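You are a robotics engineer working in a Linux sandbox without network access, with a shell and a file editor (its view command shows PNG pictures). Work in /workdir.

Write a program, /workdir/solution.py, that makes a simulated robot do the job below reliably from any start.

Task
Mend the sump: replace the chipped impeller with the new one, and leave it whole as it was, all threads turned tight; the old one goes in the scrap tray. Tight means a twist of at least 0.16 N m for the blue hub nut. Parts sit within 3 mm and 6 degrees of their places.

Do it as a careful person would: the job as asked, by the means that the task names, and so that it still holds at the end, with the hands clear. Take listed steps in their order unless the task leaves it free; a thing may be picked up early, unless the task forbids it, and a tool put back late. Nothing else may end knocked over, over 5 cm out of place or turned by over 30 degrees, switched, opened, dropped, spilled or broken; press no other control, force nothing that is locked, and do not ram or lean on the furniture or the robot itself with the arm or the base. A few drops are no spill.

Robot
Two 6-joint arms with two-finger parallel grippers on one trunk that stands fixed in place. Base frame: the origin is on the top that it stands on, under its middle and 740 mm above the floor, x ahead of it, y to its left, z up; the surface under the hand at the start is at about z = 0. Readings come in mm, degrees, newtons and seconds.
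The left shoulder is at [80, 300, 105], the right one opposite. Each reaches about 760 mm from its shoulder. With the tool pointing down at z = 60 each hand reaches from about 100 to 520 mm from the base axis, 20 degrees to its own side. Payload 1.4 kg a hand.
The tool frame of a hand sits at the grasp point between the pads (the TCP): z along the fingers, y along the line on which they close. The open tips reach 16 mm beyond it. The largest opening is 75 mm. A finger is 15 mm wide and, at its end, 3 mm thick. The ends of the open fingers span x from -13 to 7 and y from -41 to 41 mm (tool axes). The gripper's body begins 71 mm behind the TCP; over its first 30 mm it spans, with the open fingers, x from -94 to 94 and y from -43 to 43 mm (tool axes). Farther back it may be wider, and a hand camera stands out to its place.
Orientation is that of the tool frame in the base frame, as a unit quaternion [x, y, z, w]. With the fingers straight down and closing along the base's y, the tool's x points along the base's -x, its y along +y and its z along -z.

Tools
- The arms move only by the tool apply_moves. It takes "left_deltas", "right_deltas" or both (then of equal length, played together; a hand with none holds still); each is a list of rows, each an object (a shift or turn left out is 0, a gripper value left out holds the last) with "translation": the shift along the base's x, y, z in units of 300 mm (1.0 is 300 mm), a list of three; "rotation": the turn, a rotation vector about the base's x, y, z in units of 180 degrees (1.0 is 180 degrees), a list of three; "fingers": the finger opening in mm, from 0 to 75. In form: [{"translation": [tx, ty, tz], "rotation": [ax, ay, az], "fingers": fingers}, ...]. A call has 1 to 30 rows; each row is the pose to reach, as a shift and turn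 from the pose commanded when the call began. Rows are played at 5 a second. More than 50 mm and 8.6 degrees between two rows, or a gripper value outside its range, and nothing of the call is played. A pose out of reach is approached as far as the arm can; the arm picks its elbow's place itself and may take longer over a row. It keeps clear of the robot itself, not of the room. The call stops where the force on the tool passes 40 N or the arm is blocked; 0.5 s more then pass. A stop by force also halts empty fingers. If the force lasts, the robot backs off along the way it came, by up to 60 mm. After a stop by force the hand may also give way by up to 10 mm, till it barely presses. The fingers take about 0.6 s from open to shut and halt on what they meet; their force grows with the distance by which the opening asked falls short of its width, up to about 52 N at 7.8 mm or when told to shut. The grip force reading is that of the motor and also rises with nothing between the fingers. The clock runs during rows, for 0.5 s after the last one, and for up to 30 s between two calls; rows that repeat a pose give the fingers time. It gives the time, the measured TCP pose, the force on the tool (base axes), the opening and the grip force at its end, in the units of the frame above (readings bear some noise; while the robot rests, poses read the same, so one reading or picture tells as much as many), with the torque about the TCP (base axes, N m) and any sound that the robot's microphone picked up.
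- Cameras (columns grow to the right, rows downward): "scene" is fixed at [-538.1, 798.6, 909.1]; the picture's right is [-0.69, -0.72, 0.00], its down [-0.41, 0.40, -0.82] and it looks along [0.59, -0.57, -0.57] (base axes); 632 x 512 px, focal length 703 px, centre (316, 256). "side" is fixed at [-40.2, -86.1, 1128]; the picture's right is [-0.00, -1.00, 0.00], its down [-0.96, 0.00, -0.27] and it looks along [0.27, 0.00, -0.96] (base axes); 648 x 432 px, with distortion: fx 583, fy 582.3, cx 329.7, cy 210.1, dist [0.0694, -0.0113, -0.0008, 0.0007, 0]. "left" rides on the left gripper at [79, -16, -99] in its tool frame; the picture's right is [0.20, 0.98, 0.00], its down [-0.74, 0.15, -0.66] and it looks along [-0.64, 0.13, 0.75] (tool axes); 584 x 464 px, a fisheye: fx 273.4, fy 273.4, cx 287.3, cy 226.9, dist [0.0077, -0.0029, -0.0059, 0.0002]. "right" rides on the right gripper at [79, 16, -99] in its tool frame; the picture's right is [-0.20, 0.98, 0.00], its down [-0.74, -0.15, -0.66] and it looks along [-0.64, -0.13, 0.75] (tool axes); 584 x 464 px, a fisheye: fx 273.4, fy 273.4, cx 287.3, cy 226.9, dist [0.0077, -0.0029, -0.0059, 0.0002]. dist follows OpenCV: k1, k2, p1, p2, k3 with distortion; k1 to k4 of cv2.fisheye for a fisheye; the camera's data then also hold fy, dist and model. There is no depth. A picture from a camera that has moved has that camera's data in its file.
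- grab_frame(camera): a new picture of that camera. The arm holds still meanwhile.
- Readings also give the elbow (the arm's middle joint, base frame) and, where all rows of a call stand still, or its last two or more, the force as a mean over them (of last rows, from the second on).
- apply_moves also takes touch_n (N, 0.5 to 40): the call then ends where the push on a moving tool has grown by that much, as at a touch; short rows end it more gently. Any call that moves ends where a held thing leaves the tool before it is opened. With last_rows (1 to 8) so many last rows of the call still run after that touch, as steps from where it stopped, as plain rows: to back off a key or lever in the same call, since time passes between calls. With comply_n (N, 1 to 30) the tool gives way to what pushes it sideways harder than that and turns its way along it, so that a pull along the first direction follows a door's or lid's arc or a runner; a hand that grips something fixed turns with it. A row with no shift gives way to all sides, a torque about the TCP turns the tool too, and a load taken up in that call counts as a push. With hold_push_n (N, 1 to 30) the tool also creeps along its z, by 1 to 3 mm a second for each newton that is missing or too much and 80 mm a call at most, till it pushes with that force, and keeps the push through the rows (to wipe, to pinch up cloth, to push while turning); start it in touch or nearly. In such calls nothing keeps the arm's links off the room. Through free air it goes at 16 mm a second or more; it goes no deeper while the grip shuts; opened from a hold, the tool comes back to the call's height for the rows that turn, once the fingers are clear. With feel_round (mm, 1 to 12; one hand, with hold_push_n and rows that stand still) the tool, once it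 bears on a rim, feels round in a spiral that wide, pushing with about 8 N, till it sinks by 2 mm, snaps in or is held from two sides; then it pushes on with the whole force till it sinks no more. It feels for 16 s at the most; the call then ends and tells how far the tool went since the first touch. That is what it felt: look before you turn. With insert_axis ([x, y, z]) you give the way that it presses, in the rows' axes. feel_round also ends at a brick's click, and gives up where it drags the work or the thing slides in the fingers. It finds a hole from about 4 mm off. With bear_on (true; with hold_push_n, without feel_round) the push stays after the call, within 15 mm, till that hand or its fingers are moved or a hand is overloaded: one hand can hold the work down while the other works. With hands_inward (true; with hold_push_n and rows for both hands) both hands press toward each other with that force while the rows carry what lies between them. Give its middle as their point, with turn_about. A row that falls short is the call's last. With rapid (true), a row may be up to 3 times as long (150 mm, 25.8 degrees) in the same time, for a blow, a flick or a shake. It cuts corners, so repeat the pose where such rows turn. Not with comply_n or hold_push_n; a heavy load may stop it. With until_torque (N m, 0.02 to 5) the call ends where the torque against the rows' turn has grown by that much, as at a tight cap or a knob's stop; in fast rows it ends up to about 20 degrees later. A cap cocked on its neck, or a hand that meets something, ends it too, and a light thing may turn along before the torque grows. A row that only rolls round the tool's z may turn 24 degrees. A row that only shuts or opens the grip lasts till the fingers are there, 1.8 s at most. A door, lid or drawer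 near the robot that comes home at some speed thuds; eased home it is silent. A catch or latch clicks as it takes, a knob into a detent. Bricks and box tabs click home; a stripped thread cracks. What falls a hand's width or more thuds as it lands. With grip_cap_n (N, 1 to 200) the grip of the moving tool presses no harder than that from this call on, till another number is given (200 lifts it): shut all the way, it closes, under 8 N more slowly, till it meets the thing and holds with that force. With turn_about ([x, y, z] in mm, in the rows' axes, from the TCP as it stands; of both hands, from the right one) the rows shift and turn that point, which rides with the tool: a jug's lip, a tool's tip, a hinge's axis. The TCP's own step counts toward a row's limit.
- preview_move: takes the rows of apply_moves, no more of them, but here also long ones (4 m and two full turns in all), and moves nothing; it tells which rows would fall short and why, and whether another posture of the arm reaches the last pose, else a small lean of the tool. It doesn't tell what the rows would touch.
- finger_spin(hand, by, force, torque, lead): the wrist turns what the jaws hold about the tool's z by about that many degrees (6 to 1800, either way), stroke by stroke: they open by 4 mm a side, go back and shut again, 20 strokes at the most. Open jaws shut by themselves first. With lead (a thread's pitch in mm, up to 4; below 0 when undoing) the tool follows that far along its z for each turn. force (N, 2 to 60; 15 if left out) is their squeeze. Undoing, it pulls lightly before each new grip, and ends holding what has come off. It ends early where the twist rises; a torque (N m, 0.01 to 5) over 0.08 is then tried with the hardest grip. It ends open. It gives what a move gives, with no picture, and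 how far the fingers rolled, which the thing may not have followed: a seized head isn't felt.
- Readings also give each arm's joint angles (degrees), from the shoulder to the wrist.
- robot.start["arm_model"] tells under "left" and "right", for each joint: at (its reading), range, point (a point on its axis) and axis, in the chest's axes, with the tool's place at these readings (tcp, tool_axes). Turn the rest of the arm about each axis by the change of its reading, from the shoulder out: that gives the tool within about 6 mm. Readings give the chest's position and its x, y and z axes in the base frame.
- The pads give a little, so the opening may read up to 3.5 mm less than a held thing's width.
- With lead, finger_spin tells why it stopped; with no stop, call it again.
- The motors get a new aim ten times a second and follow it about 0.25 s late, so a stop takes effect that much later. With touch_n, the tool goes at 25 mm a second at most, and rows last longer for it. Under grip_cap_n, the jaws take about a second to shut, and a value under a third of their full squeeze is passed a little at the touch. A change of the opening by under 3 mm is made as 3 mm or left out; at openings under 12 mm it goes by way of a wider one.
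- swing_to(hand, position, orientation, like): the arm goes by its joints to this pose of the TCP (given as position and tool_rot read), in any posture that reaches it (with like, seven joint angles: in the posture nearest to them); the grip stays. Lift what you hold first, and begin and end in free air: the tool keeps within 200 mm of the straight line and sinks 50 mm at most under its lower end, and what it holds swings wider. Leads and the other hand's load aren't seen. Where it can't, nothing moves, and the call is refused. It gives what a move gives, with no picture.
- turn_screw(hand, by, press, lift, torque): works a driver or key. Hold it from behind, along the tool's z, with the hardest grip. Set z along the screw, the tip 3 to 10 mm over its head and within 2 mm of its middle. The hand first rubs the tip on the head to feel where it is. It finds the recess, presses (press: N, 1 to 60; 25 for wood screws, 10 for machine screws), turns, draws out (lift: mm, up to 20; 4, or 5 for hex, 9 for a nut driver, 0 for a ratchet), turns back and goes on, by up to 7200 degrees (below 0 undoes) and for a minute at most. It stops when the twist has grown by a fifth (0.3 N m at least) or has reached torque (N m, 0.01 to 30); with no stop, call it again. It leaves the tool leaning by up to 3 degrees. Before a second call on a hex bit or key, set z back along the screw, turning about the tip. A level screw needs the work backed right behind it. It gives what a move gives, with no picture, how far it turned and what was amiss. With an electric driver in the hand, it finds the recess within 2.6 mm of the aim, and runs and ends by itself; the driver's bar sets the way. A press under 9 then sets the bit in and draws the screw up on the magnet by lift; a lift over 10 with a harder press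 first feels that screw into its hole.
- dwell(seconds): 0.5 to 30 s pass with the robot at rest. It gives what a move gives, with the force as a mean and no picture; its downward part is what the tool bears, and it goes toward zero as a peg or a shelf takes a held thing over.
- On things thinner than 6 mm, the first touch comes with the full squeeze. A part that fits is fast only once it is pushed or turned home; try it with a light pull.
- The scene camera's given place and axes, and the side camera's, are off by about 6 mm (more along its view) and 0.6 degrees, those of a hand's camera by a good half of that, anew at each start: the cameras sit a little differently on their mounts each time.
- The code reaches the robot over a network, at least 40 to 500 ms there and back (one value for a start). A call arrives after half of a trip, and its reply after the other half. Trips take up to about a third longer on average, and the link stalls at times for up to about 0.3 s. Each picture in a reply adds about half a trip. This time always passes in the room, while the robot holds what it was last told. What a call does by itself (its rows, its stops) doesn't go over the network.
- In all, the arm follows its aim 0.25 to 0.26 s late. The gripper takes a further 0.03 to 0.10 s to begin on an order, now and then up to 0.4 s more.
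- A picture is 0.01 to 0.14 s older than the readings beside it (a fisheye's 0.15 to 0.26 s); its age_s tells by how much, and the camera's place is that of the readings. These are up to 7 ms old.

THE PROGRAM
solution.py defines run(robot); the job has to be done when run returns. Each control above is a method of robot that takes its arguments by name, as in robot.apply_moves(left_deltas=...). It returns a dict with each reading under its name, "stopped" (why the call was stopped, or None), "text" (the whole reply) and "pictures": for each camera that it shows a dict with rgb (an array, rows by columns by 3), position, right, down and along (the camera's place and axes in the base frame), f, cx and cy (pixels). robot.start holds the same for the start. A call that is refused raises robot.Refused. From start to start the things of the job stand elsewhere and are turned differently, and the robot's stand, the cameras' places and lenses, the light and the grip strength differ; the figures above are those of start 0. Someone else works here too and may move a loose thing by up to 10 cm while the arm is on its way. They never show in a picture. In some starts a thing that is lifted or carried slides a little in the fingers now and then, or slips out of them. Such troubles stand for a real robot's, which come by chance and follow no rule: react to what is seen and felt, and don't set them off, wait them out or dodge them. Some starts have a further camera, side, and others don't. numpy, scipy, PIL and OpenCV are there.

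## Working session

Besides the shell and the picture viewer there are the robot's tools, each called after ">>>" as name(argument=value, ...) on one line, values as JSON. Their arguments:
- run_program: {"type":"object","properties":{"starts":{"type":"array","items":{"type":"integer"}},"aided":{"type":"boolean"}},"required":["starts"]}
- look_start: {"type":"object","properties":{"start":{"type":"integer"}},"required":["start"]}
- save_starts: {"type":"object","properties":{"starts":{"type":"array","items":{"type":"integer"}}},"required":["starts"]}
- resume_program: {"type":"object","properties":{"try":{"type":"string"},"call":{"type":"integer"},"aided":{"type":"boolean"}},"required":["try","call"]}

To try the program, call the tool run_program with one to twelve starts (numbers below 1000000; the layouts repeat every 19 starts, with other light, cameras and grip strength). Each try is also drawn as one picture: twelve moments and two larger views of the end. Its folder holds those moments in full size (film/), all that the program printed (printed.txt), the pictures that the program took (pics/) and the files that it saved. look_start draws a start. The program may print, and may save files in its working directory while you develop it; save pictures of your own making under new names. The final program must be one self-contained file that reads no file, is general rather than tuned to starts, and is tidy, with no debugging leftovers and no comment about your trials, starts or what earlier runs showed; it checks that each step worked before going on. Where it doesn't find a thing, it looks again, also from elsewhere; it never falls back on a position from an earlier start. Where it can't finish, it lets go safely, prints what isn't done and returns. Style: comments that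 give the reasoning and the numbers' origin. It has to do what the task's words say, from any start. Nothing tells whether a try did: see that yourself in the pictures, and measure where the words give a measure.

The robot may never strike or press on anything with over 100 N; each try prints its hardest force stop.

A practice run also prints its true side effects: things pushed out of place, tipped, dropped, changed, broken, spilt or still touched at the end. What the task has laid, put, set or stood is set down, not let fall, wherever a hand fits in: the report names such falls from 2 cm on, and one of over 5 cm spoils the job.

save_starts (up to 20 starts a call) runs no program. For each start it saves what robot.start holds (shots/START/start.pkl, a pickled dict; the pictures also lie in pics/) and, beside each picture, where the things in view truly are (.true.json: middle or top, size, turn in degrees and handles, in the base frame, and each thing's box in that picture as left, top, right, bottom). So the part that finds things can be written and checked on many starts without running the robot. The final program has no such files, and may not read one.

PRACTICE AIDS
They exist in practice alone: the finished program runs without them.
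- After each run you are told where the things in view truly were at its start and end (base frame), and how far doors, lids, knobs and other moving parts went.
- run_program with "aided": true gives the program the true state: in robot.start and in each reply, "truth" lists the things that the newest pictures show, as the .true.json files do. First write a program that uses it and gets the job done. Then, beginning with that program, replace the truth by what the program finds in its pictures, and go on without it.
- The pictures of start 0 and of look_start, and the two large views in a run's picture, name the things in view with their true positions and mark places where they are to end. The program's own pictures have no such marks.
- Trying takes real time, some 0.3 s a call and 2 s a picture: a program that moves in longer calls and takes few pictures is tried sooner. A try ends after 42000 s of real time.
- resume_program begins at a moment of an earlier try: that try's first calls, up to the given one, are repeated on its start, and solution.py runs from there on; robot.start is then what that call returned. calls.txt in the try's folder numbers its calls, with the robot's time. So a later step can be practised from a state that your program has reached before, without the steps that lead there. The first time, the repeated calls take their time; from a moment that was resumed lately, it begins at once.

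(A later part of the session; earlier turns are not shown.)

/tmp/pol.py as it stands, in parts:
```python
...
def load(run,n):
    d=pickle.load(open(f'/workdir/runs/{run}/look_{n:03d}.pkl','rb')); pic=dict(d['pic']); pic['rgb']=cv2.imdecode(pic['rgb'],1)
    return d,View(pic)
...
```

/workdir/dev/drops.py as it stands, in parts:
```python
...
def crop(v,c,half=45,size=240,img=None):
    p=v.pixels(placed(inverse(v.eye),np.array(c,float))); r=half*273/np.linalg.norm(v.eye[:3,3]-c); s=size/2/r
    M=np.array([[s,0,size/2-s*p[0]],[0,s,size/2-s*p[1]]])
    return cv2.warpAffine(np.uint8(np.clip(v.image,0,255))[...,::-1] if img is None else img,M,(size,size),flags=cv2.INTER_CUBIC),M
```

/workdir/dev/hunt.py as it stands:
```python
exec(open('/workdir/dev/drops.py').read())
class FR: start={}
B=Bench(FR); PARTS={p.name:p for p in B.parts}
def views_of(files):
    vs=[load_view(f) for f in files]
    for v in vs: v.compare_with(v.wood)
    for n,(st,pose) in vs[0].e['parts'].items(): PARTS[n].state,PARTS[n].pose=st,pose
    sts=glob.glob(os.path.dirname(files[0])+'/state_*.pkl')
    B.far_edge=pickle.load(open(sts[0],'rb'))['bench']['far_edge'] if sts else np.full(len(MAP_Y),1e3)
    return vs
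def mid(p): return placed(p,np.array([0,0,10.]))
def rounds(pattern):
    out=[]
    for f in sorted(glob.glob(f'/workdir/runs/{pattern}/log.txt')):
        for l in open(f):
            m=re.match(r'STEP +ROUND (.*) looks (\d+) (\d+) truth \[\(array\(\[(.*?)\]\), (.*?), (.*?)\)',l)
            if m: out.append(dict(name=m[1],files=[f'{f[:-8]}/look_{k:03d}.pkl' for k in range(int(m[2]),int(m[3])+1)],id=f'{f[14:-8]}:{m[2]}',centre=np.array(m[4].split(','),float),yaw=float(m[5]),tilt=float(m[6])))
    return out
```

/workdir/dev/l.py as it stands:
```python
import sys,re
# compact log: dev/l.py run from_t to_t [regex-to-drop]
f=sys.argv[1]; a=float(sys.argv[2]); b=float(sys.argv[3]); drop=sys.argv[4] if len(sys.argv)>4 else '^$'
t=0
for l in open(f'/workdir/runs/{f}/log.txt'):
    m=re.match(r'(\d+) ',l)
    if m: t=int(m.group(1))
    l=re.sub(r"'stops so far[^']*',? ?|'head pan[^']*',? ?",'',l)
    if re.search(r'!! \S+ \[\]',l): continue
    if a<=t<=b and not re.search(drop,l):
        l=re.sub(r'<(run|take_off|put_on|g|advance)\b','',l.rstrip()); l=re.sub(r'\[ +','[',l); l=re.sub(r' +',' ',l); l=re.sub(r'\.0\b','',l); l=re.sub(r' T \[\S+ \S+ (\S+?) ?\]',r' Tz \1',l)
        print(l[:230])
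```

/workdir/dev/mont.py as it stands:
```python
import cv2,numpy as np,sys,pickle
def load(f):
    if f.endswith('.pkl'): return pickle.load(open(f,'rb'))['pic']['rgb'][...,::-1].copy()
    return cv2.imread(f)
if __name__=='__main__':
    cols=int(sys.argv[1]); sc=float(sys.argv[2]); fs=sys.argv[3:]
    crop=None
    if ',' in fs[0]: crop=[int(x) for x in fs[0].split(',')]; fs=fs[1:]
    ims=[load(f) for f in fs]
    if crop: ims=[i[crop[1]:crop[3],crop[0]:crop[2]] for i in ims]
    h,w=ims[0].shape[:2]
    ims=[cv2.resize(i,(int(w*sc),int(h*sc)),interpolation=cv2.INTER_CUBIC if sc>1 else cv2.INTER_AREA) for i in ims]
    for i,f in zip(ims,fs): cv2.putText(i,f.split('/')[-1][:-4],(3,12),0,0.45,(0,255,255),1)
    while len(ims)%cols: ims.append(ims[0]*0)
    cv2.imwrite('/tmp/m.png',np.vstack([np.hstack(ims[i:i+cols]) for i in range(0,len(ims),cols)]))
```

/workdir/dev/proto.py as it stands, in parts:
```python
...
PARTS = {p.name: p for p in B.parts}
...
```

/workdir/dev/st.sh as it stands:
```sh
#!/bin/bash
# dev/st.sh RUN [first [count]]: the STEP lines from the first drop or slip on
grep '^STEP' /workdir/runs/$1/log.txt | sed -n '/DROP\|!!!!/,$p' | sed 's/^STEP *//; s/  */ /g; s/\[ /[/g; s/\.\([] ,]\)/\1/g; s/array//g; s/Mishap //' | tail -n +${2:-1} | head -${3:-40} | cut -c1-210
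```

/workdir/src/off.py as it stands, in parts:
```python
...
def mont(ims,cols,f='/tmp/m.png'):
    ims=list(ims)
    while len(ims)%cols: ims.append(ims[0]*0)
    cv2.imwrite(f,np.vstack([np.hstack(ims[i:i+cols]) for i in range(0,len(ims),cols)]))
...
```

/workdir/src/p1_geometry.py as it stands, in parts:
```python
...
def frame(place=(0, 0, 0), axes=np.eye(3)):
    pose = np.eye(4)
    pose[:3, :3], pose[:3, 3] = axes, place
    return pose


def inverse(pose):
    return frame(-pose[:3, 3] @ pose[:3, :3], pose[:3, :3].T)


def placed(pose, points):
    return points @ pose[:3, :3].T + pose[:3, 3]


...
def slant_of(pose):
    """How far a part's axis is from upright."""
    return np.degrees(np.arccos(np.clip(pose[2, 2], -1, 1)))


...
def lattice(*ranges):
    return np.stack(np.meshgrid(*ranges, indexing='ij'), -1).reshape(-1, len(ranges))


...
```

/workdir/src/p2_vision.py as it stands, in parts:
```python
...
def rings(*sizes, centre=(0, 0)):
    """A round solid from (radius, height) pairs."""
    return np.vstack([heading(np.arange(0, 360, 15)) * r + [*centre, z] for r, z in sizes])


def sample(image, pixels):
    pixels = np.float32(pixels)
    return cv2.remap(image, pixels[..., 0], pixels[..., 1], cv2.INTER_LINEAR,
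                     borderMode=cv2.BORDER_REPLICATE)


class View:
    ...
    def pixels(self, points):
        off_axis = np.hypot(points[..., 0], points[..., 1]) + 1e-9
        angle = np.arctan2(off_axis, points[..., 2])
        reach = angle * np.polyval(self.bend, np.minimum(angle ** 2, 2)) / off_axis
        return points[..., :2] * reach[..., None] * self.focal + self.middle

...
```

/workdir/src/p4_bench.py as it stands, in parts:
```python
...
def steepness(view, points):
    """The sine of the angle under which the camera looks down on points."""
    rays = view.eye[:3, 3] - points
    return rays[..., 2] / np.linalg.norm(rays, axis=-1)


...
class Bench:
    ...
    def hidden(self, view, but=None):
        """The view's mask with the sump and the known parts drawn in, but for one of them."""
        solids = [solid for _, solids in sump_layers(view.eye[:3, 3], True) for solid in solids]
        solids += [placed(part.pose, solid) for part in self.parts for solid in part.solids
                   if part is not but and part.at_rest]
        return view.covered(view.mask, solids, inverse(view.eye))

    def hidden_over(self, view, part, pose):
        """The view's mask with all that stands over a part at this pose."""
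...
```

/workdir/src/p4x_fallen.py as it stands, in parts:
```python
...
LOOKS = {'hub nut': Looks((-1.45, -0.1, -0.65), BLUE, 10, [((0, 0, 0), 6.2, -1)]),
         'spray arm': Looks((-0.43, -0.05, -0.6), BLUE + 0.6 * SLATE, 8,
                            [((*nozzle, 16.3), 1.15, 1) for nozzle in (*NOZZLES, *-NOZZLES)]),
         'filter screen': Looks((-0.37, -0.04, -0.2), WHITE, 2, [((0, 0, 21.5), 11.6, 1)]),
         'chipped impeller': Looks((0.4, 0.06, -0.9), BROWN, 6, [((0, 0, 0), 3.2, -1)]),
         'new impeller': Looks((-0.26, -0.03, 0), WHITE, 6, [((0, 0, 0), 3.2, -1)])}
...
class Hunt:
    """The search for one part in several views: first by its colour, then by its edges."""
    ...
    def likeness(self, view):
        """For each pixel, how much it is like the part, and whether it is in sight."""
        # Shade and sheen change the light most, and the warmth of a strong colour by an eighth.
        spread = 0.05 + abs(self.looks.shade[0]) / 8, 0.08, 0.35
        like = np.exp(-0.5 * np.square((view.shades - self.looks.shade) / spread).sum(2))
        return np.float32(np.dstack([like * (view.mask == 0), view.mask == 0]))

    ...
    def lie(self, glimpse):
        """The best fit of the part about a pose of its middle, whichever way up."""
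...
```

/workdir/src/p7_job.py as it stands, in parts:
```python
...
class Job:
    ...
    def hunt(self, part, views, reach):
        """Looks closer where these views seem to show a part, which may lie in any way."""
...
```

>>> run_program(starts=[0,1,2,4,6,7,8,10], aided=true)

```text
start 0: the program ran to its end; ended at 748 s after 455 calls; force stops 0; side effects: none; picture: runs/042_start0/film.png
truly, at the start (base frame, mm): new impeller middle [83.0, 150.0, 11.0], turned 133.0 degrees; filter screen middle [283.0, 60.0, 83.0], turned -90.0 degrees; spare spray arm middle [283.0, 60.0, 104.0], turned -90.0 degrees; blue hub nut middle [283.0, 60.0, 125.0], turned -90.0 degrees; scrap tray top [314.0, -146.0, 4.0], turned 109.0 degrees; sump leaflet middle [506.0, -240.0, 133.0], turned -89.0 degrees; white key cap middle [348.0, 450.0, 14.0], turned -95.0 degrees; scrap tray middle [314.0, -146.0, 13.0], turned -71.0 degrees; purple key cap middle [348.0, 510.0, 14.0], turned -85.0 degrees; panel fascia middle [233.0, 475.0, 21.0], turned -92.0 degrees; thumb nut middle [418.0, 540.0, 8.0], turned -90.0 degrees; red key cap middle [348.0, 570.0, 14.0], turned -100.0 degrees; thumb nut middle [418.0, 610.0, 8.0], turned -90.0 degrees; green key cap middle [348.0, 630.0, 14.0], turned -80.0 degrees; grey bonnet middle [173.0, -600.0, 30.0], turned -90.0 degrees
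truly, at the end (base frame, mm): new impeller middle [83.0, 150.0, 11.0], turned 133.0 degrees; debris cup middle [283.0, 106.0, 57.0], turned -90.0 degrees; filter screen middle [403.0, 344.0, 11.0], turned 15.0 degrees; spare spray arm middle [357.0, 210.0, 10.0], turned 0.0 degrees; blue hub nut middle [284.0, 285.0, 10.0], turned 12.0 degrees; chipped impeller middle [183.0, -102.0, 11.0], turned 171.0 degrees; scrap tray top [315.0, -147.0, 4.0], turned 109.0 degrees; scrap tray middle [315.0, -147.0, 13.0], turned -71.0 degrees; sump leaflet middle [506.0, -240.0, 133.0], turned -89.0 degrees; grey bonnet middle [173.0, -600.0, 30.0], turned -90.0 degrees; steel plunger middle [83.0, -618.0, 25.0], turned -90.0 degrees; grey bonnet middle [173.0, -685.0, 30.0], turned -90.0 degrees; plunger block middle [83.0, -640.0, 8.0], turned -90.0 degrees; steel plunger middle [83.0, -662.0, 25.0], turned -90.0 degrees; red diaphragm middle [3.0, -610.0, 8.0], turned -90.0 degrees
Trying again: dev dropped the chipped impeller.
Trying again: the left hand was stopped.
Trying again: the left hand was stopped.
Trying again: the left hand was stopped.
Trying again: the left hand was stopped.
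Trying again: the left hand was stopped.
Trying again: the left hand was stopped.
Trying again: the left hand was stopped.
Trying again: the left hand was stopped.
Trying again: the left hand was stopped.
Trying again: the left hand was stopped.
Trying again: the left hand was stopped.
Trying again: the left hand was stopped.
Trying again: the left hand was stopped.
Trying again: the left hand was stopped.
Trying again: the left hand was stopped.
Trying again: the left hand was stopped.
Trying again: the left hand was stopped.
Trying again: the left hand was stopped.
Trying again: the left hand was stopped.
Trying again: the left hand was stopped.
Trying again: the left hand was stopped.
Trying again: the left hand was stopped.
Trying again: the left hand was stopped.
Trying again: the left hand was stopped.
Trying again: the left hand was stopped.
Trying again: the left hand was stopped.
Trying again: the left hand was stopped.
Trying again: the left hand was stopped.
Trying again: the left hand was stopped.
Trying again: the left hand was stopped.
Trying again: the left hand was stopped.
Trying again: the left hand was stopped.
Trying again: the left hand was stopped.
Trying again: the left hand was stopped.
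Trying again: the left hand was stopped.
Trying again: the left hand was stopped.
Trying again: the left hand was stopped.
Trying again: the left hand was stopped.
Trying again: the left hand was stopped.
Trying again: the left hand was stopped.
Trying again: the left hand was stopped.
Trying again: the left hand was stopped.
Trying again: the left hand was stopped.
Trying again: the left hand was stopped.
Trying again: the left hand was stopped.
Trying again: the left hand was stopped.
Trying again: the left hand was stopped.
Trying again: the left hand was stopped.
Trying again: the left hand was stopped.
Trying again: the left hand was stopped.
Not in its place, or not fast: chipped impeller, new impeller, filter screen, spray arm, hub nut

start 1: the program ran to its end; ended at 619 s after 340 calls; force stops 0; side effects: impeller worn was dropped, not set down; picture: runs/042_start1/film.png
truly, at the start (base frame, mm): new impeller middle [311.0, 137.0, 11.0], turned -41.0 degrees; filter screen middle [233.0, -40.0, 83.0], turned -90.0 degrees; spare spray arm middle [233.0, -40.0, 104.0], turned -90.0 degrees; blue hub nut middle [233.0, -40.0, 125.0], turned -90.0 degrees; scrap tray top [238.0, -238.0, 4.0], turned 103.0 degrees; scrap tray middle [238.0, -238.0, 13.0], turned -77.0 degrees; white key cap middle [298.0, 350.0, 14.0], turned -95.0 degrees; sump leaflet middle [478.0, -366.0, 133.0], turned -86.0 degrees; thumb nut middle [368.0, 440.0, 8.0], turned -90.0 degrees; purple key cap middle [298.0, 410.0, 14.0], turned -85.0 degrees; red key cap middle [298.0, 470.0, 14.0], turned -100.0 degrees; thumb nut middle [368.0, 510.0, 8.0], turned -90.0 degrees; panel fascia middle [183.0, 375.0, 21.0], turned -92.0 degrees; green key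 cap middle [298.0, 530.0, 14.0], turned -80.0 degrees; panel leaflet middle [522.0, 700.0, 133.0], turned -90.0 degrees
truly, at the end (base frame, mm): new impeller middle [311.0, 137.0, 11.0], turned -41.0 degrees; debris cup middle [233.0, 6.0, 57.0], turned -90.0 degrees; filter screen middle [263.0, -457.0, 11.0], turned 120.0 degrees; spare spray arm middle [355.0, 229.0, 10.0], turned 15.0 degrees; blue hub nut middle [324.0, -340.0, 10.0], turned 175.0 degrees; chipped impeller middle [234.0, -155.0, 13.0], turned 111.0 degrees; scrap tray top [239.0, -239.0, 4.0], turned 102.0 degrees; white key cap middle [298.0, 350.0, 14.0], turned -95.0 degrees; purple key cap middle [298.0, 410.0, 14.0], turned -85.0 degrees; panel fascia middle [183.0, 375.0, 21.0], turned -92.0 degrees; red key cap middle [298.0, 470.0, 14.0], turned -100.0 degrees; scrap tray middle [239.0, -239.0, 13.0], turned -78.0 degrees; thumb nut middle [368.0, 440.0, 8.0], turned -90.0 degrees; sump leaflet middle [478.0, -366.0, 133.0], turned -86.0 degrees; green key cap middle [298.0, 530.0, 14.0], turned -80.0 degrees; grey bonnet middle [123.0, -700.0, 30.0], turned -90.0 degrees
Trying again: dev dropped the chipped impeller.
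Giving up: the chipped impeller is nowhere to be seen.
Not in its place, or not fast: chipped impeller, new impeller, filter screen, spray arm, hub nut

start 2: the program ran to its end; ended at 1001 s after 589 calls; force stops 0; side effects: none; picture: runs/042_start2/film.png
truly, at the start (base frame, mm): new impeller middle [248.0, 273.0, 11.0], turned 157.0 degrees; filter screen middle [283.0, 60.0, 83.0], turned -90.0 degrees; spare spray arm middle [283.0, 60.0, 104.0], turned -90.0 degrees; blue hub nut middle [283.0, 60.0, 125.0], turned -90.0 degrees; scrap tray top [245.0, -247.0, 4.0], turned 63.0 degrees; sump leaflet middle [552.0, -264.0, 133.0], turned -86.0 degrees; white key cap middle [348.0, 450.0, 14.0], turned -95.0 degrees; scrap tray middle [245.0, -247.0, 13.0], turned -117.0 degrees; purple key cap middle [348.0, 510.0, 14.0], turned -85.0 degrees; panel fascia middle [233.0, 475.0, 21.0], turned -92.0 degrees; thumb nut middle [418.0, 540.0, 8.0], turned -90.0 degrees; red key cap middle [348.0, 570.0, 14.0], turned -100.0 degrees; thumb nut middle [418.0, 610.0, 8.0], turned -90.0 degrees; green key cap middle [348.0, 630.0, 14.0], turned -80.0 degrees; grey bonnet middle [173.0, -600.0, 30.0], turned -90.0 degrees
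truly, at the end (base frame, mm): new impeller middle [200.0, -104.0, 11.0], turned 180.0 degrees; debris cup middle [283.0, 106.0, 57.0], turned -90.0 degrees; filter screen middle [405.0, 344.0, 11.0], turned -30.0 degrees; spare spray arm middle [417.0, 211.0, 10.0], turned 0.0 degrees; blue hub nut middle [519.0, 285.0, 10.0], turned 25.0 degrees; chipped impeller middle [245.0, -250.0, 15.0], turned -87.0 degrees; scrap tray top [245.0, -247.0, 4.0], turned 63.0 degrees; scrap tray middle [245.0, -247.0, 13.0], turned -117.0 degrees; sump leaflet middle [552.0, -264.0, 133.0], turned -86.0 degrees; grey bonnet middle [173.0, -600.0, 30.0], turned -90.0 degrees; steel plunger middle [83.0, -618.0, 25.0], turned -90.0 degrees; grey bonnet middle [173.0, -685.0, 30.0], turned -90.0 degrees; plunger block middle [83.0, -640.0, 8.0], turned -90.0 degrees; steel plunger middle [83.0, -662.0, 25.0], turned -90.0 degrees; red diaphragm middle [3.0, -610.0, 8.0], turned -90.0 degrees
Trying again: dev dropped the spray arm.
Trying again: dev dropped the new impeller.
Trying again: the new impeller is not where it was.
Trying again: the new impeller is not where it was.
Trying again: the left hand was stopped.
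Trying again: the left hand was stopped.
Trying again: the left hand was stopped.
Trying again: the left hand was stopped.
Trying again: the left hand was stopped.
Trying again: the left hand was stopped.
Trying again: the left hand was stopped.
Trying again: the left hand was stopped.
Trying again: the left hand was stopped.
Trying again: the left hand was stopped.
Trying again: the left hand was stopped.
Trying again: the left hand was stopped.
Trying again: the left hand was stopped.
Trying again: the left hand was stopped.
Trying again: the left hand was stopped.
Trying again: the left hand was stopped.
Trying again: the left hand was stopped.
Trying again: the left hand was stopped.
Trying again: the left hand was stopped.
Trying again: the left hand was stopped.
Trying again: the left hand was stopped.
Trying again: the left hand was stopped.
Trying again: the left hand was stopped.
Trying again: the left hand was stopped.
Trying again: the left hand was stopped.
Trying again: the left hand was stopped.
Trying again: the left hand was stopped.
Trying again: the left hand was stopped.
Trying again: the left hand was stopped.
Trying again: the left hand was stopped.
Trying again: the left hand was stopped.
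Trying again: the left hand was stopped.
Trying again: the left hand was stopped.
Trying again: the left hand was stopped.
Trying again: the left hand was stopped.
Trying again: the left hand was stopped.
Trying again: the left hand was stopped.
Trying again: the left hand was stopped.
Trying again: the left hand was stopped.
Trying again: the left hand was stopped.
Trying again: the left hand was stopped.
Not in its place, or not fast: new impeller, filter screen, spray arm, hub nut

start 4: the program ran to its end; ended at 1606 s after 803 calls; force stops 0; side effects: none; picture: runs/042_start4/film.png
truly, at the start (base frame, mm): new impeller middle [109.0, -22.0, 11.0], turned -22.0 degrees; filter screen middle [333.0, -90.0, 83.0], turned -90.0 degrees; spare spray arm middle [333.0, -90.0, 104.0], turned -90.0 degrees; blue hub nut middle [333.0, -90.0, 125.0], turned -90.0 degrees; scrap tray top [331.0, -361.0, 4.0], turned 59.0 degrees; white key cap middle [398.0, 300.0, 14.0], turned -95.0 degrees; purple key cap middle [398.0, 360.0, 14.0], turned -85.0 degrees; scrap tray middle [331.0, -361.0, 13.0], turned -121.0 degrees; panel fascia middle [283.0, 325.0, 21.0], turned -92.0 degrees; thumb nut middle [468.0, 390.0, 8.0], turned -90.0 degrees; red key cap middle [398.0, 420.0, 14.0], turned -100.0 degrees; sump leaflet middle [569.0, -304.0, 133.0], turned -83.0 degrees; thumb nut middle [468.0, 460.0, 8.0], turned -90.0 degrees; green key cap middle [398.0, 480.0, 14.0], turned -80.0 degrees; panel leaflet middle [622.0, 650.0, 133.0], turned -90.0 degrees
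truly, at the end (base frame, mm): new impeller middle [333.0, -136.0, 58.0], turned -108.0 degrees; filter screen middle [334.0, -90.0, 83.0], turned -90.0 degrees; spare spray arm middle [333.0, -90.0, 104.0], turned -90.0 degrees; blue hub nut middle [333.0, -90.0, 125.0], turned 115.0 degrees; chipped impeller middle [330.0, -363.0, 15.0], turned -121.0 degrees; scrap tray top [331.0, -361.0, 4.0], turned 59.0 degrees; panel fascia middle [283.0, 325.0, 21.0], turned -92.0 degrees; scrap tray middle [331.0, -361.0, 13.0], turned -121.0 degrees; purple key cap middle [398.0, 360.0, 14.0], turned -85.0 degrees; white key cap middle [398.0, 300.0, 14.0], turned -95.0 degrees; red key cap middle [398.0, 420.0, 14.0], turned -100.0 degrees; green key cap middle [398.0, 480.0, 14.0], turned -80.0 degrees; thumb nut middle [468.0, 390.0, 8.0], turned -90.0 degrees; sump leaflet middle [569.0, -304.0, 133.0], turned -83.0 degrees; grey bonnet middle [223.0, -750.0, 30.0], turned -90.0 degrees
Trying again: dev dropped the spray arm.
Trying again: dev dropped the new impeller.
Trying again: dev dropped the hub nut.
The sump is mended.

start 6: the program ran to its end; ended at 1367 s after 834 calls; force stops 0; side effects: none; picture: runs/042_start6/film.png
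truly, at the start (base frame, mm): new impeller middle [176.0, 212.0, 11.0], turned 53.0 degrees; filter screen middle [283.0, 60.0, 83.0], turned -90.0 degrees; spare spray arm middle [283.0, 60.0, 104.0], turned -90.0 degrees; blue hub nut middle [283.0, 60.0, 125.0], turned -90.0 degrees; scrap tray top [233.0, -224.0, 4.0], turned 61.0 degrees; sump leaflet middle [549.0, -280.0, 133.0], turned -88.0 degrees; white key cap middle [348.0, 450.0, 14.0], turned -95.0 degrees; scrap tray middle [233.0, -224.0, 13.0], turned -119.0 degrees; purple key cap middle [348.0, 510.0, 14.0], turned -85.0 degrees; panel fascia middle [233.0, 475.0, 21.0], turned -92.0 degrees; thumb nut middle [418.0, 540.0, 8.0], turned -90.0 degrees; red key cap middle [348.0, 570.0, 14.0], turned -100.0 degrees; thumb nut middle [418.0, 610.0, 8.0], turned -90.0 degrees; green key cap middle [348.0, 630.0, 14.0], turned -80.0 degrees; grey bonnet middle [173.0, -600.0, 30.0], turned -90.0 degrees
truly, at the end (base frame, mm): new impeller middle [283.0, 14.0, 58.0], turned 68.0 degrees; debris cup middle [283.0, 106.0, 57.0], turned -90.0 degrees; filter screen middle [505.0, 121.0, 11.0], turned 15.0 degrees; spare spray arm middle [223.0, -89.0, 10.0], turned 0.0 degrees; blue hub nut middle [342.0, 220.0, 10.0], turned 8.0 degrees; chipped impeller middle [236.0, -227.0, 15.0], turned -5.0 degrees; scrap tray top [236.0, -225.0, 4.0], turned 59.0 degrees; panel fascia middle [233.0, 475.0, 21.0], turned -92.0 degrees; white key cap middle [348.0, 450.0, 14.0], turned -95.0 degrees; scrap tray middle [236.0, -225.0, 13.0], turned -121.0 degrees; purple key cap middle [348.0, 510.0, 14.0], turned -85.0 degrees; red key cap middle [348.0, 570.0, 14.0], turned -100.0 degrees; sump leaflet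 middle [549.0, -280.0, 133.0], turned -88.0 degrees; thumb nut middle [418.0, 540.0, 8.0], turned -90.0 degrees; grey bonnet middle [173.0, -600.0, 30.0], turned -90.0 degrees; green key cap middle [348.0, 630.0, 14.0], turned -80.0 degrees
Trying again: dev dropped the hub nut.
Trying again: dev dropped the chipped impeller.
Trying again: the chipped impeller is not where it was.
Trying again: dev dropped the filter screen.
Trying again: something is in the way of the filter screen.
Trying again: neither hand can take the hub nut from above.
Giving up: neither hand can get at the hub nut.
Not in its place, or not fast: filter screen, spray arm, hub nut

start 7: the program ran to its end; ended at 514 s after 271 calls; force stops 0; side effects: none; picture: runs/042_start7/film.png
truly, at the start (base frame, mm): new impeller middle [224.0, 183.0, 11.0], turned -132.0 degrees; filter screen middle [233.0, 10.0, 83.0], turned -90.0 degrees; spare spray arm middle [233.0, 10.0, 104.0], turned -90.0 degrees; blue hub nut middle [233.0, 10.0, 125.0], turned -90.0 degrees; scrap tray top [234.0, -231.0, 4.0], turned 85.0 degrees; sump leaflet middle [478.0, -322.0, 133.0], turned -95.0 degrees; white key cap middle [298.0, 400.0, 14.0], turned -95.0 degrees; scrap tray middle [234.0, -231.0, 13.0], turned -95.0 degrees; purple key cap middle [298.0, 460.0, 14.0], turned -85.0 degrees; thumb nut middle [368.0, 490.0, 8.0], turned -90.0 degrees; panel fascia middle [183.0, 425.0, 21.0], turned -92.0 degrees; red key cap middle [298.0, 520.0, 14.0], turned -100.0 degrees; thumb nut middle [368.0, 560.0, 8.0], turned -90.0 degrees; green key cap middle [298.0, 580.0, 14.0], turned -80.0 degrees
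truly, at the end (base frame, mm): 
Trying again: dev dropped the hub nut.
Trying again: dev dropped the spray arm.
Giving up: there is no room on the table for the spray arm.
Not in its place, or not fast: chipped impeller, new impeller, filter screen, spray arm, hub nut

start 8: the program ran to its end; ended at 1541 s after 723 calls; force stops 0; side effects: none; picture: runs/042_start8/film.png
truly, at the start (base frame, mm): new impeller middle [100.0, 114.0, 11.0], turned -22.0 degrees; filter screen middle [333.0, 10.0, 83.0], turned -90.0 degrees; spare spray arm middle [333.0, 10.0, 104.0], turned -90.0 degrees; blue hub nut middle [333.0, 10.0, 125.0], turned -90.0 degrees; scrap tray top [297.0, -162.0, 4.0], turned 87.0 degrees; white key cap middle [398.0, 400.0, 14.0], turned -95.0 degrees; purple key cap middle [398.0, 460.0, 14.0], turned -85.0 degrees; panel fascia middle [283.0, 425.0, 21.0], turned -92.0 degrees; scrap tray middle [297.0, -162.0, 13.0], turned -93.0 degrees; sump leaflet middle [603.0, -225.0, 133.0], turned -94.0 degrees; thumb nut middle [468.0, 490.0, 8.0], turned -90.0 degrees; red key cap middle [398.0, 520.0, 14.0], turned -100.0 degrees; thumb nut middle [468.0, 560.0, 8.0], turned -90.0 degrees; green key cap middle [398.0, 580.0, 14.0], turned -80.0 degrees; grey bonnet middle [223.0, -650.0, 30.0], turned -90.0 degrees
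truly, at the end (base frame, mm): new impeller middle [333.0, -36.0, 58.0], turned 25.0 degrees; filter screen middle [333.0, 10.0, 83.0], turned -90.0 degrees; spare spray arm middle [333.0, 11.0, 104.0], turned -90.0 degrees; blue hub nut middle [333.0, 10.0, 125.0], turned 30.0 degrees; chipped impeller middle [300.0, -164.0, 15.0], turned -93.0 degrees; scrap tray top [297.0, -162.0, 4.0], turned 87.0 degrees; panel fascia middle [283.0, 425.0, 21.0], turned -92.0 degrees; white key cap middle [398.0, 400.0, 14.0], turned -95.0 degrees; purple key cap middle [398.0, 460.0, 14.0], turned -85.0 degrees; scrap tray middle [297.0, -162.0, 13.0], turned -93.0 degrees; red key cap middle [398.0, 520.0, 14.0], turned -100.0 degrees; thumb nut middle [468.0, 490.0, 8.0], turned -90.0 degrees; green key cap middle [398.0, 580.0, 14.0], turned -80.0 degrees; thumb nut middle [468.0, 560.0, 8.0], turned -90.0 degrees; grey bonnet middle [223.0, -650.0, 30.0], turned -90.0 degrees; sump leaflet middle [603.0, -225.0, 133.0], turned -94.0 degrees
Trying again: dev dropped the new impeller.
The sump is mended.

start 10: the program ran to its end; ended at 1699 s after 961 calls; force stops 0; side effects: none; picture: runs/042_start10/film.png
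truly, at the start (base frame, mm): new impeller middle [159.0, 127.0, 11.0], turned 118.0 degrees; filter screen middle [233.0, -90.0, 83.0], turned -90.0 degrees; spare spray arm middle [233.0, -90.0, 104.0], turned -90.0 degrees; blue hub nut middle [233.0, -90.0, 125.0], turned -90.0 degrees; scrap tray top [238.0, -326.0, 4.0], turned 57.0 degrees; white key cap middle [298.0, 300.0, 14.0], turned -95.0 degrees; scrap tray middle [238.0, -326.0, 13.0], turned -123.0 degrees; thumb nut middle [368.0, 390.0, 8.0], turned -90.0 degrees; purple key cap middle [298.0, 360.0, 14.0], turned -85.0 degrees; sump leaflet middle [467.0, -324.0, 133.0], turned -85.0 degrees; red key cap middle [298.0, 420.0, 14.0], turned -100.0 degrees; thumb nut middle [368.0, 460.0, 8.0], turned -90.0 degrees; green key cap middle [298.0, 480.0, 14.0], turned -80.0 degrees; panel fascia middle [183.0, 325.0, 21.0], turned -92.0 degrees; panel leaflet middle [522.0, 650.0, 133.0], turned -90.0 degrees
truly, at the end (base frame, mm): 
Trying again: dev dropped the chipped impeller.
Trying again: neither hand can take the chipped impeller from above.
Trying again: dev dropped the new impeller.
Trying again: dev dropped the filter screen.
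Trying again: dev dropped the spray arm.
Giving up: neither hand can get at the spray arm.
Not in its place, or not fast: filter screen, spray arm, hub nut
```

```bash
cd /workdir; for s in 0 2; do echo "== $s"; dev/st.sh 042_start$s 1 200 | grep -v 'guesses\| c[0-9]* \(retrieve\|take_off\|put_on\|scrap\|slip_on\|snap_on\)' | cut -c1-130 | awk '/was stopped/{n++} n<2' | tail -14; done; t=$(grep -m1 'was stopped' runs/042_start0/log.txt | cut -d' ' -f2); python3 dev/l.py 042_start0 $((t-22)) $((t+5)) 'fits|refused|settle' | sed 's/Tz [^ ]* //' | cut -c1-220
```

```text
== 0
pinch left w 46.5 phi 138
update (np.True_, '[0 -126 13] sl 141', [(([1, -125, 13]), 127.0, 140)])
581 c262 empty left
drop_off [159 79 16] sl 135
600 c274 search chipped impeller
ROUND chipped impeller looks 37 39 truth [(([160, 80, 13]), 171.0, 138)]
ROUND chipped impeller looks 40 42 truth [(([160, 80, 13]), 171.0, 138)]
confirm (np.True_, '[161 80 15] sl 138')
pinch left w 46.5 phi 102
update (np.True_, '[160 80 13] sl 138', [(([160, 80, 13]), 171.0, 138)])
678 c300 empty left
drop_off [-82 -163 32] sl 55
702 !!!! the left hand was stopped
702 c314 search chipped impeller
== 2
confirm (np.True_, '[165 83 15] sl 138')
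pinch left w 46.5 phi 96
update (np.False_, '[166 77 12] sl 139', [(([164, 83, 13]), 118.0, 138)])
850 !!!! the new impeller is not where it was
850 c357 search new impeller
ROUND new impeller looks 69 71 truth [(([164, 83, 13]), 118.0, 138)]
ROUND new impeller looks 72 74 truth [(([164, 83, 13]), 118.0, 138)]
confirm (np.True_, '[165 83 15] sl 138')
pinch left w 46.5 phi 96
update (np.True_, '[166 77 13] sl 141', [(([164, 83, 13]), 118.0, 138)])
946 c378 empty left
drop_off [-67 -163 27] sl 55
965 !!!! the left hand was stopped
965 c392 search new impeller
 LOOK 44 l True shape:0.83/69 d[0.5 -0.9 0.8 -0.1 0.2 0.1] S [278.5 60.3 0.2] inhand [-4.6 -0. 11.9]
STEP drop_off [-82. -163. 32.] sl 55
692 l travel<set_down<empty [-94.7 -164.4 88.7] yaw -164 tilt 46.9 F [-0.7 -6. 1.3] w 46.8 part [-89.3 -163.3 77.3] sl 55.4 ([204, -101, 79], 164, 56)
 LOOK 45 l True shape:0.93/156 d[-1.3 -0.8 3.5 -0.4 0. -0.4] S [278.9 61. 2. ] inhand [-4.6 -0. 11.9]
695 l slide<set_down<empty [-94. -165.5 56.3] yaw -164 tilt 47.3 F [0.1 -0.7 1.1] w 46.8 part [-88.6 -164. 44.9] sl 55 ([204, -101, 51], 165, 55)
698 l slide<lower<set_down [-96.5 -167.3 34.4] yaw -164 tilt 47.1 F [-0.8 -3.3 1.1] w 46.8 part [-91. -165.8 23. ] sl 55.2 ([202, -103, 29], 165, 55)
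699 l slide<lower<set_down [-96.4 -167.1 33.8] yaw -164 tilt 47.1 F [-0.1 -1.7 5. ] w 46.8 part [-91. -165.7 22.3] sl 55.1 ([202, -103, 29], 165, 55)
700 l relax<set_down<empty [-96.5 -167.3 34.4] yaw -164 tilt 47.1 F [0.3 0.5 -0.3] w 46.8 part [-91. -165.8 23. ] sl 55.2 ([202, -103, 29], 165, 55)
701 l set_fingers<let_go<set_down [-96.2 -168.3 34.9] yaw -164 tilt 47.2 F [0.7 -0.2 1.1] w 60.8
 !! 701.8 ["left hand out of reach, approached as far as the arm can: row 2 (row 2: the arm would meet the robot's body; short by 13 mm and 0 degrees)"]
702 l slide<set_down<empty [-103.2 -170.4 40.8] yaw -164 tilt 47.2 F [-0.8 -0.1 0.3] w 60.8
STEP 702 !!!! Mishap the left hand was stopped
STEP 702 c314 search chipped impeller
 !! 702.7 ["left hand out of reach, approached as far as the arm can: row 1 (row 1: the arm would meet the robot's body; short by 13 mm and 0 degrees)"]
703 l slide<withdraw<search [-103.2 -170.2 41. ] yaw -164 tilt 47.2 F [0.7 0. 0.4] w 60.8
STEP 703 !!!! Mishap the left hand was stopped
STEP 703 c315 search chipped impeller
 !! 703.6 ["left hand out of reach, approached as far as the arm can: row 1 (row 1: the arm would meet the robot's body; short by 11 mm and 0 degrees)"]
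704 l slide<withdraw<search [-103.2 -170.2 41. ] yaw -164 tilt 47.2 F [0.2 0.2 -0.1] w 60.8
STEP 704 !!!! Mishap the left hand was stopped
STEP 704 c316 search chipped impeller
 !! 704.5 ["left hand out of reach, approached as far as the arm can: row 1 (row 1: the arm would meet the robot's body; short by 12 mm and 0 degrees)"]
704 l slide<withdraw<search [-103.2 -170.2 41. ] yaw -164 tilt 47.2 F [0. -0.4 -1.1] w 60.8
STEP 704 !!!! Mishap the left hand was stopped
STEP 704 c317 search chipped impeller
 !! 705.4 ["left hand out of reach, approached as far as the arm can: row 1 (row 1: the arm would meet the robot's body; short by 11 mm and 0 degrees)"]
705 l slide<withdraw<search [-103.9 -170.4 41. ] yaw -164 tilt 47.2 F [0. 0.5 0. ] w 60.8
STEP 705 !!!! Mishap the left hand was stopped
STEP 705 c318 search chipped impeller
 !! 706.5 ["left hand out of reach, approached as far as the arm can: row 1 (row 1: the arm would meet the robot's body; short by 12 mm and 0 degrees)"]
706 l slide<withdraw<search [-103.9 -170.4 41. ] yaw -164 tilt 47.2 F [-0.1 0.8 -0.8] w 60.8
STEP 706 !!!! Mishap the left hand was stopped
STEP 706 c319 search chipped impeller
 !! 707.3 ["left hand out of reach, approached as far as the arm can: row 1 (row 1: the arm would meet the robot's body; short by 12 mm and 0 degrees)"]
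707 l slide<withdraw<search [-103.9 -170.4 41. ] yaw -164 tilt 47.2 F [-0.1 -0.5 -0.4] w 60.8
STEP 707 !!!! Mishap the left hand was stopped
STEP 707 c320 search chipped impeller
 !! 708.2 ["left hand out of reach, approached as far as the arm can: row 1 (row 1: the arm would meet the robot's body; short by 11 mm and 0 degrees)"]
```

```bash
cd /workdir; for s in 1 6 7 10; do echo "== $s"; dev/st.sh 042_start$s 1 300 | grep -v ' c[0-9]* \(retrieve\|search\|put_on\|scrap\|slip_on\|snap_on\)' | cut -c1-130 | tail -$([ $s = 6 ] && echo 22 || echo 10); done; python3 dev/mont.py 2 1 $(for s in 1 6 7 10; do ls runs/042_start$s/film/11_*; done)
```

```text
== 1
497 !!!! dev dropped the chipped impeller
ROUND chipped impeller looks 28 30 truth [(([1, -115, 13]), 111.0, 140)]
guesses ['12 0.26 [4 -87 103] sl 63']
ROUND chipped impeller looks 31 33 truth [(([1, -115, 13]), 111.0, 140)]
confirm (np.False_, '[4 -85 123] sl 0')
guesses ['37 0.37 [-0 -75 92] sl 97']
ROUND chipped impeller looks 44 46 truth [(([1, -115, 13]), 111.0, 140)]
confirm (np.False_, '[4 -85 123] sl 0')
609 !!!! GiveUp the chipped impeller is nowhere to be seen
609 c257 stand_down
== 6
drop_off [225 60 10] sl 0
ROUND hub nut looks 81 83 truth [(([59, 160, 10]), 8.0, 0)]
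guesses ['137 0.89 [60 161 7] sl 5', '134 0.87 [60 161 7] sl 5']
ROUND hub nut looks 84 86 truth [(([59, 160, 10]), 8.0, 0)]
confirm (np.True_, '[60 161 14] sl 14')
ROUND filter screen looks 87 89 truth [(([224, 62, 11]), -90.0, 0)]
guesses ['463 0.98 [225 63 9] sl 0', '459 0.97 [225 63 9] sl 0', '459 0.97 [225 63 9] sl 0']
ROUND filter screen looks 90 92 truth [(([224, 62, 11]), -90.0, 0)]
confirm (np.True_, '[226 63 10] sl 0')
-> True
-> True
1265 !!!! neither hand can take the hub nut from above
pinch None
1268 c574 clear_round hub nut
1268 c574 take_off spray arm
pinch None
1321 c599 clear_round hub nut
1321 c599 take_off filter screen
pinch None
1367 c622 clear_round hub nut
1367 !!!! GiveUp neither hand can get at the hub nut
1367 c622 stand_down
== 7
ROUND spray arm looks 23 25 truth [(([143, 100, 10]), -58.0, 180)]
guesses ['381 0.93 [145 101 7] sl 174', '380 0.93 [145 101 7] sl 175', '379 0.93 [145 101 7] sl 174']
ROUND spray arm looks 26 28 truth [(([143, 100, 10]), -58.0, 180)]
confirm (np.True_, '[144 100 10] sl 177')
pinch left w 41.3 phi 150
update (np.True_, '[144 99 9] sl 179', [(([143, 100, 10]), -58.0, 180)])
497 c197 empty left
501 !!!! GiveUp there is no room on the table for the spray arm
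501 c201 stand_down
501 c201 empty left
== 10
guesses ['285 0.79 [44 124 9] sl 173', '279 0.78 [44 124 9] sl 175', '276 0.78 [44 124 9] sl 177']
ROUND spray arm looks 121 123 truth []
confirm (np.True_, '[43 124 10] sl 177')
pinch None
1656 c691 clear_round spray arm
1656 c691 take_off filter screen
pinch None
1699 c715 clear_round spray arm
1699 !!!! GiveUp neither hand can get at the spray arm
1699 c715 stand_down
```

View /tmp/m.png

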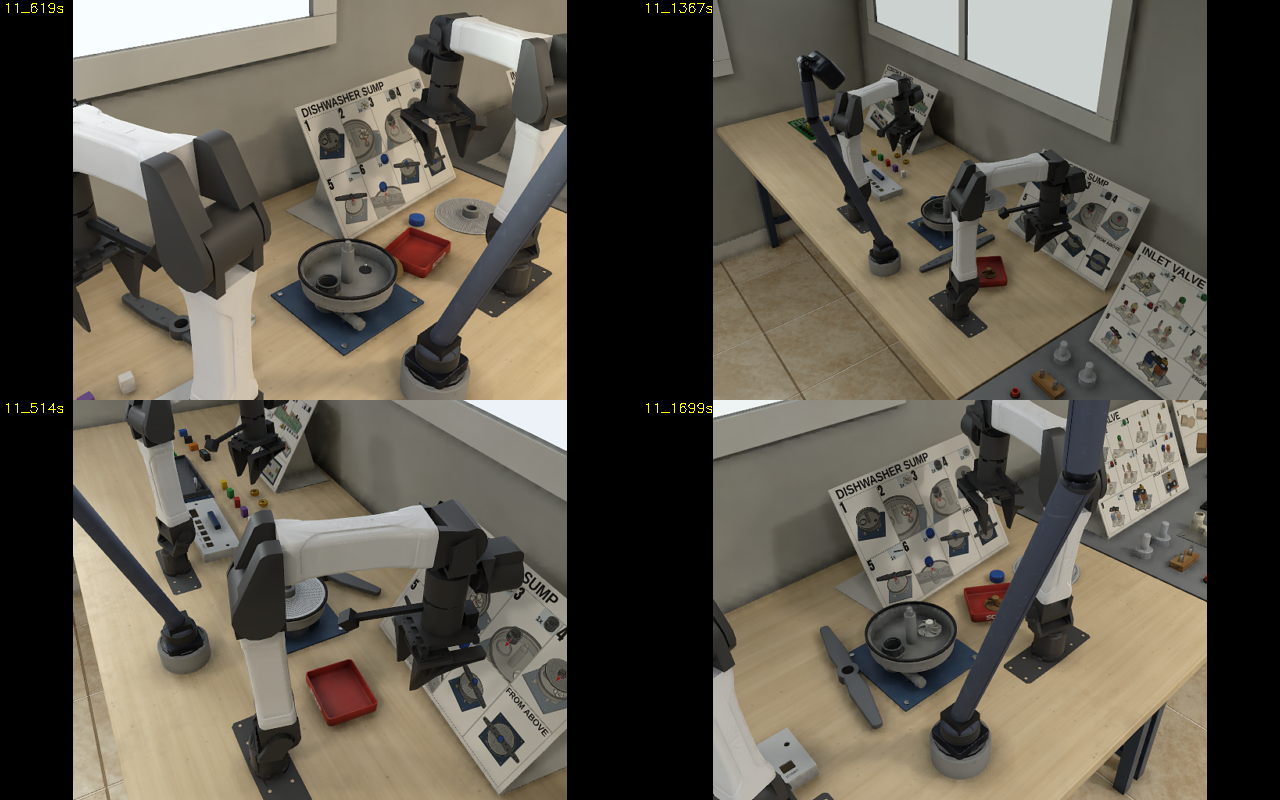

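```bash
cd /workdir; cat > /tmp/c.py <<'E'
exec(open('/workdir/dev/hunt.py').read())
d=rounds('042_start1')[0]; vs=views_of(d['files']); p=PARTS[d['name']]; H=Hunt(B,p,vs)
ims=[crop(v,d['centre'],60,260)[0] for v in vs]+[crop(v,d['centre'],60,260,cv2.cvtColor(np.uint8(H.likeness(v)[...,0]*255),cv2.COLOR_GRAY2BGR))[0] for v in vs]
mont(ims,6)
for v in vs: print(sample(v.shades,v.pixels(placed(inverse(v.eye),d['centre'][None]))[None]))
l=H.lie(frame(d['centre'])); print(l.merit,l.share,slant_of(l.pose),mid(l.pose))
E
python3 /tmp/c.py
```

```text
[[[ 0.52  0.13 -0.66]]]
[[[ 0.46  0.1  -0.5 ]]]
[[[ 0.58  0.14 -0.65]]]
98.82122905027934 0.7430167597765364 140.7858129610308 [   0.13 -115.38   12.66]
```

View /tmp/m.png

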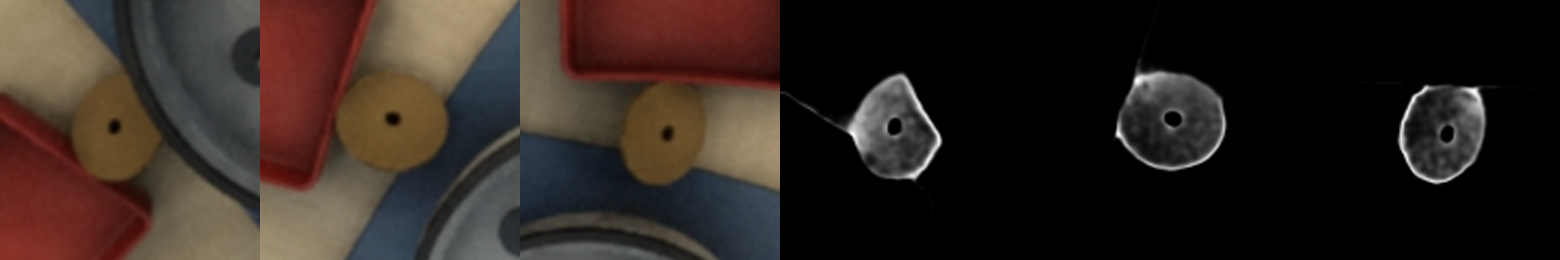

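```bash
cd /workdir; cat > /tmp/c.py <<'E'
exec(open('/workdir/dev/hunt.py').read())
from multiprocessing import Pool
PTS={'hub nut':rings((8,20)),'spray arm':lattice([-120,-80,-50,50,80,120],[-3,0,3],[13]),'filter screen':rings((40,3),(70,3)),'chipped impeller':rings((16,4)),'new impeller':rings((16,4))}
def one(run):
    acc={n:[] for n in PTS}
    for f in sorted(glob.glob(run+'/look_*.pkl'))[10:60:2]:
        e=pickle.load(open(f,'rb'))
        if e['wood'] is None or e['held']: continue
        v=views_of([f])[0]
        for n,pts in PTS.items():
            p=PARTS[n]
            if p.state=='loose' or n=='chipped impeller' and p.state=='seated' and not B.screen.aboard:
                P=placed(p.pose,pts); px=v.pixels(placed(inverse(v.eye),P)); m=B.hidden(v,p) if p.state=='loose' else B.hidden_over(v,p,p.pose)
                ok=(sample(m,px[None])[0]==0)&(steepness(v,P)>0.55)
                if ok.sum()>5: acc[n].append(np.median(sample(v.shades,px[None])[0][ok],0))
    return {n:np.median(a,0) for n,a in acc.items() if a}
rs=Pool(2).map(one,sorted(glob.glob('runs/03[239]_*')+glob.glob('runs/042_*')))
for n in PTS:
    a=np.array([r[n] for r in rs if n in r]); print(n,len(a),'min',a.min(0),'med',np.median(a,0),'max',a.max(0),LOOKS[n].shade)
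E
python3 /tmp/c.py
```

```text
hub nut 39 min [-1.65 -0.14 -0.89] med [-1.46 -0.1  -0.61] max [-0.06 -0.01 -0.36] (-1.45, -0.1, -0.65)
spray arm 36 min [-0.44 -0.05 -0.63] med [-0.42 -0.05 -0.53] max [-0.38 -0.03 -0.32] (-0.43, -0.05, -0.6)
filter screen 37 min [-0.38 -0.05 -0.26] med [-0.35 -0.04 -0.08] max [-0.33 -0.01  0.07] (-0.37, -0.04, -0.2)
chipped impeller 3 min [ 0.45  0.05 -1.17] med [ 0.46  0.06 -1.  ] max [ 0.46  0.11 -0.69] (0.4, 0.06, -0.9)
new impeller 40 min [-0.29 -0.04 -0.32] med [-0.26 -0.03 -0.08] max [-0.22 -0.01  0.1 ] (-0.26, -0.03, 0)
```

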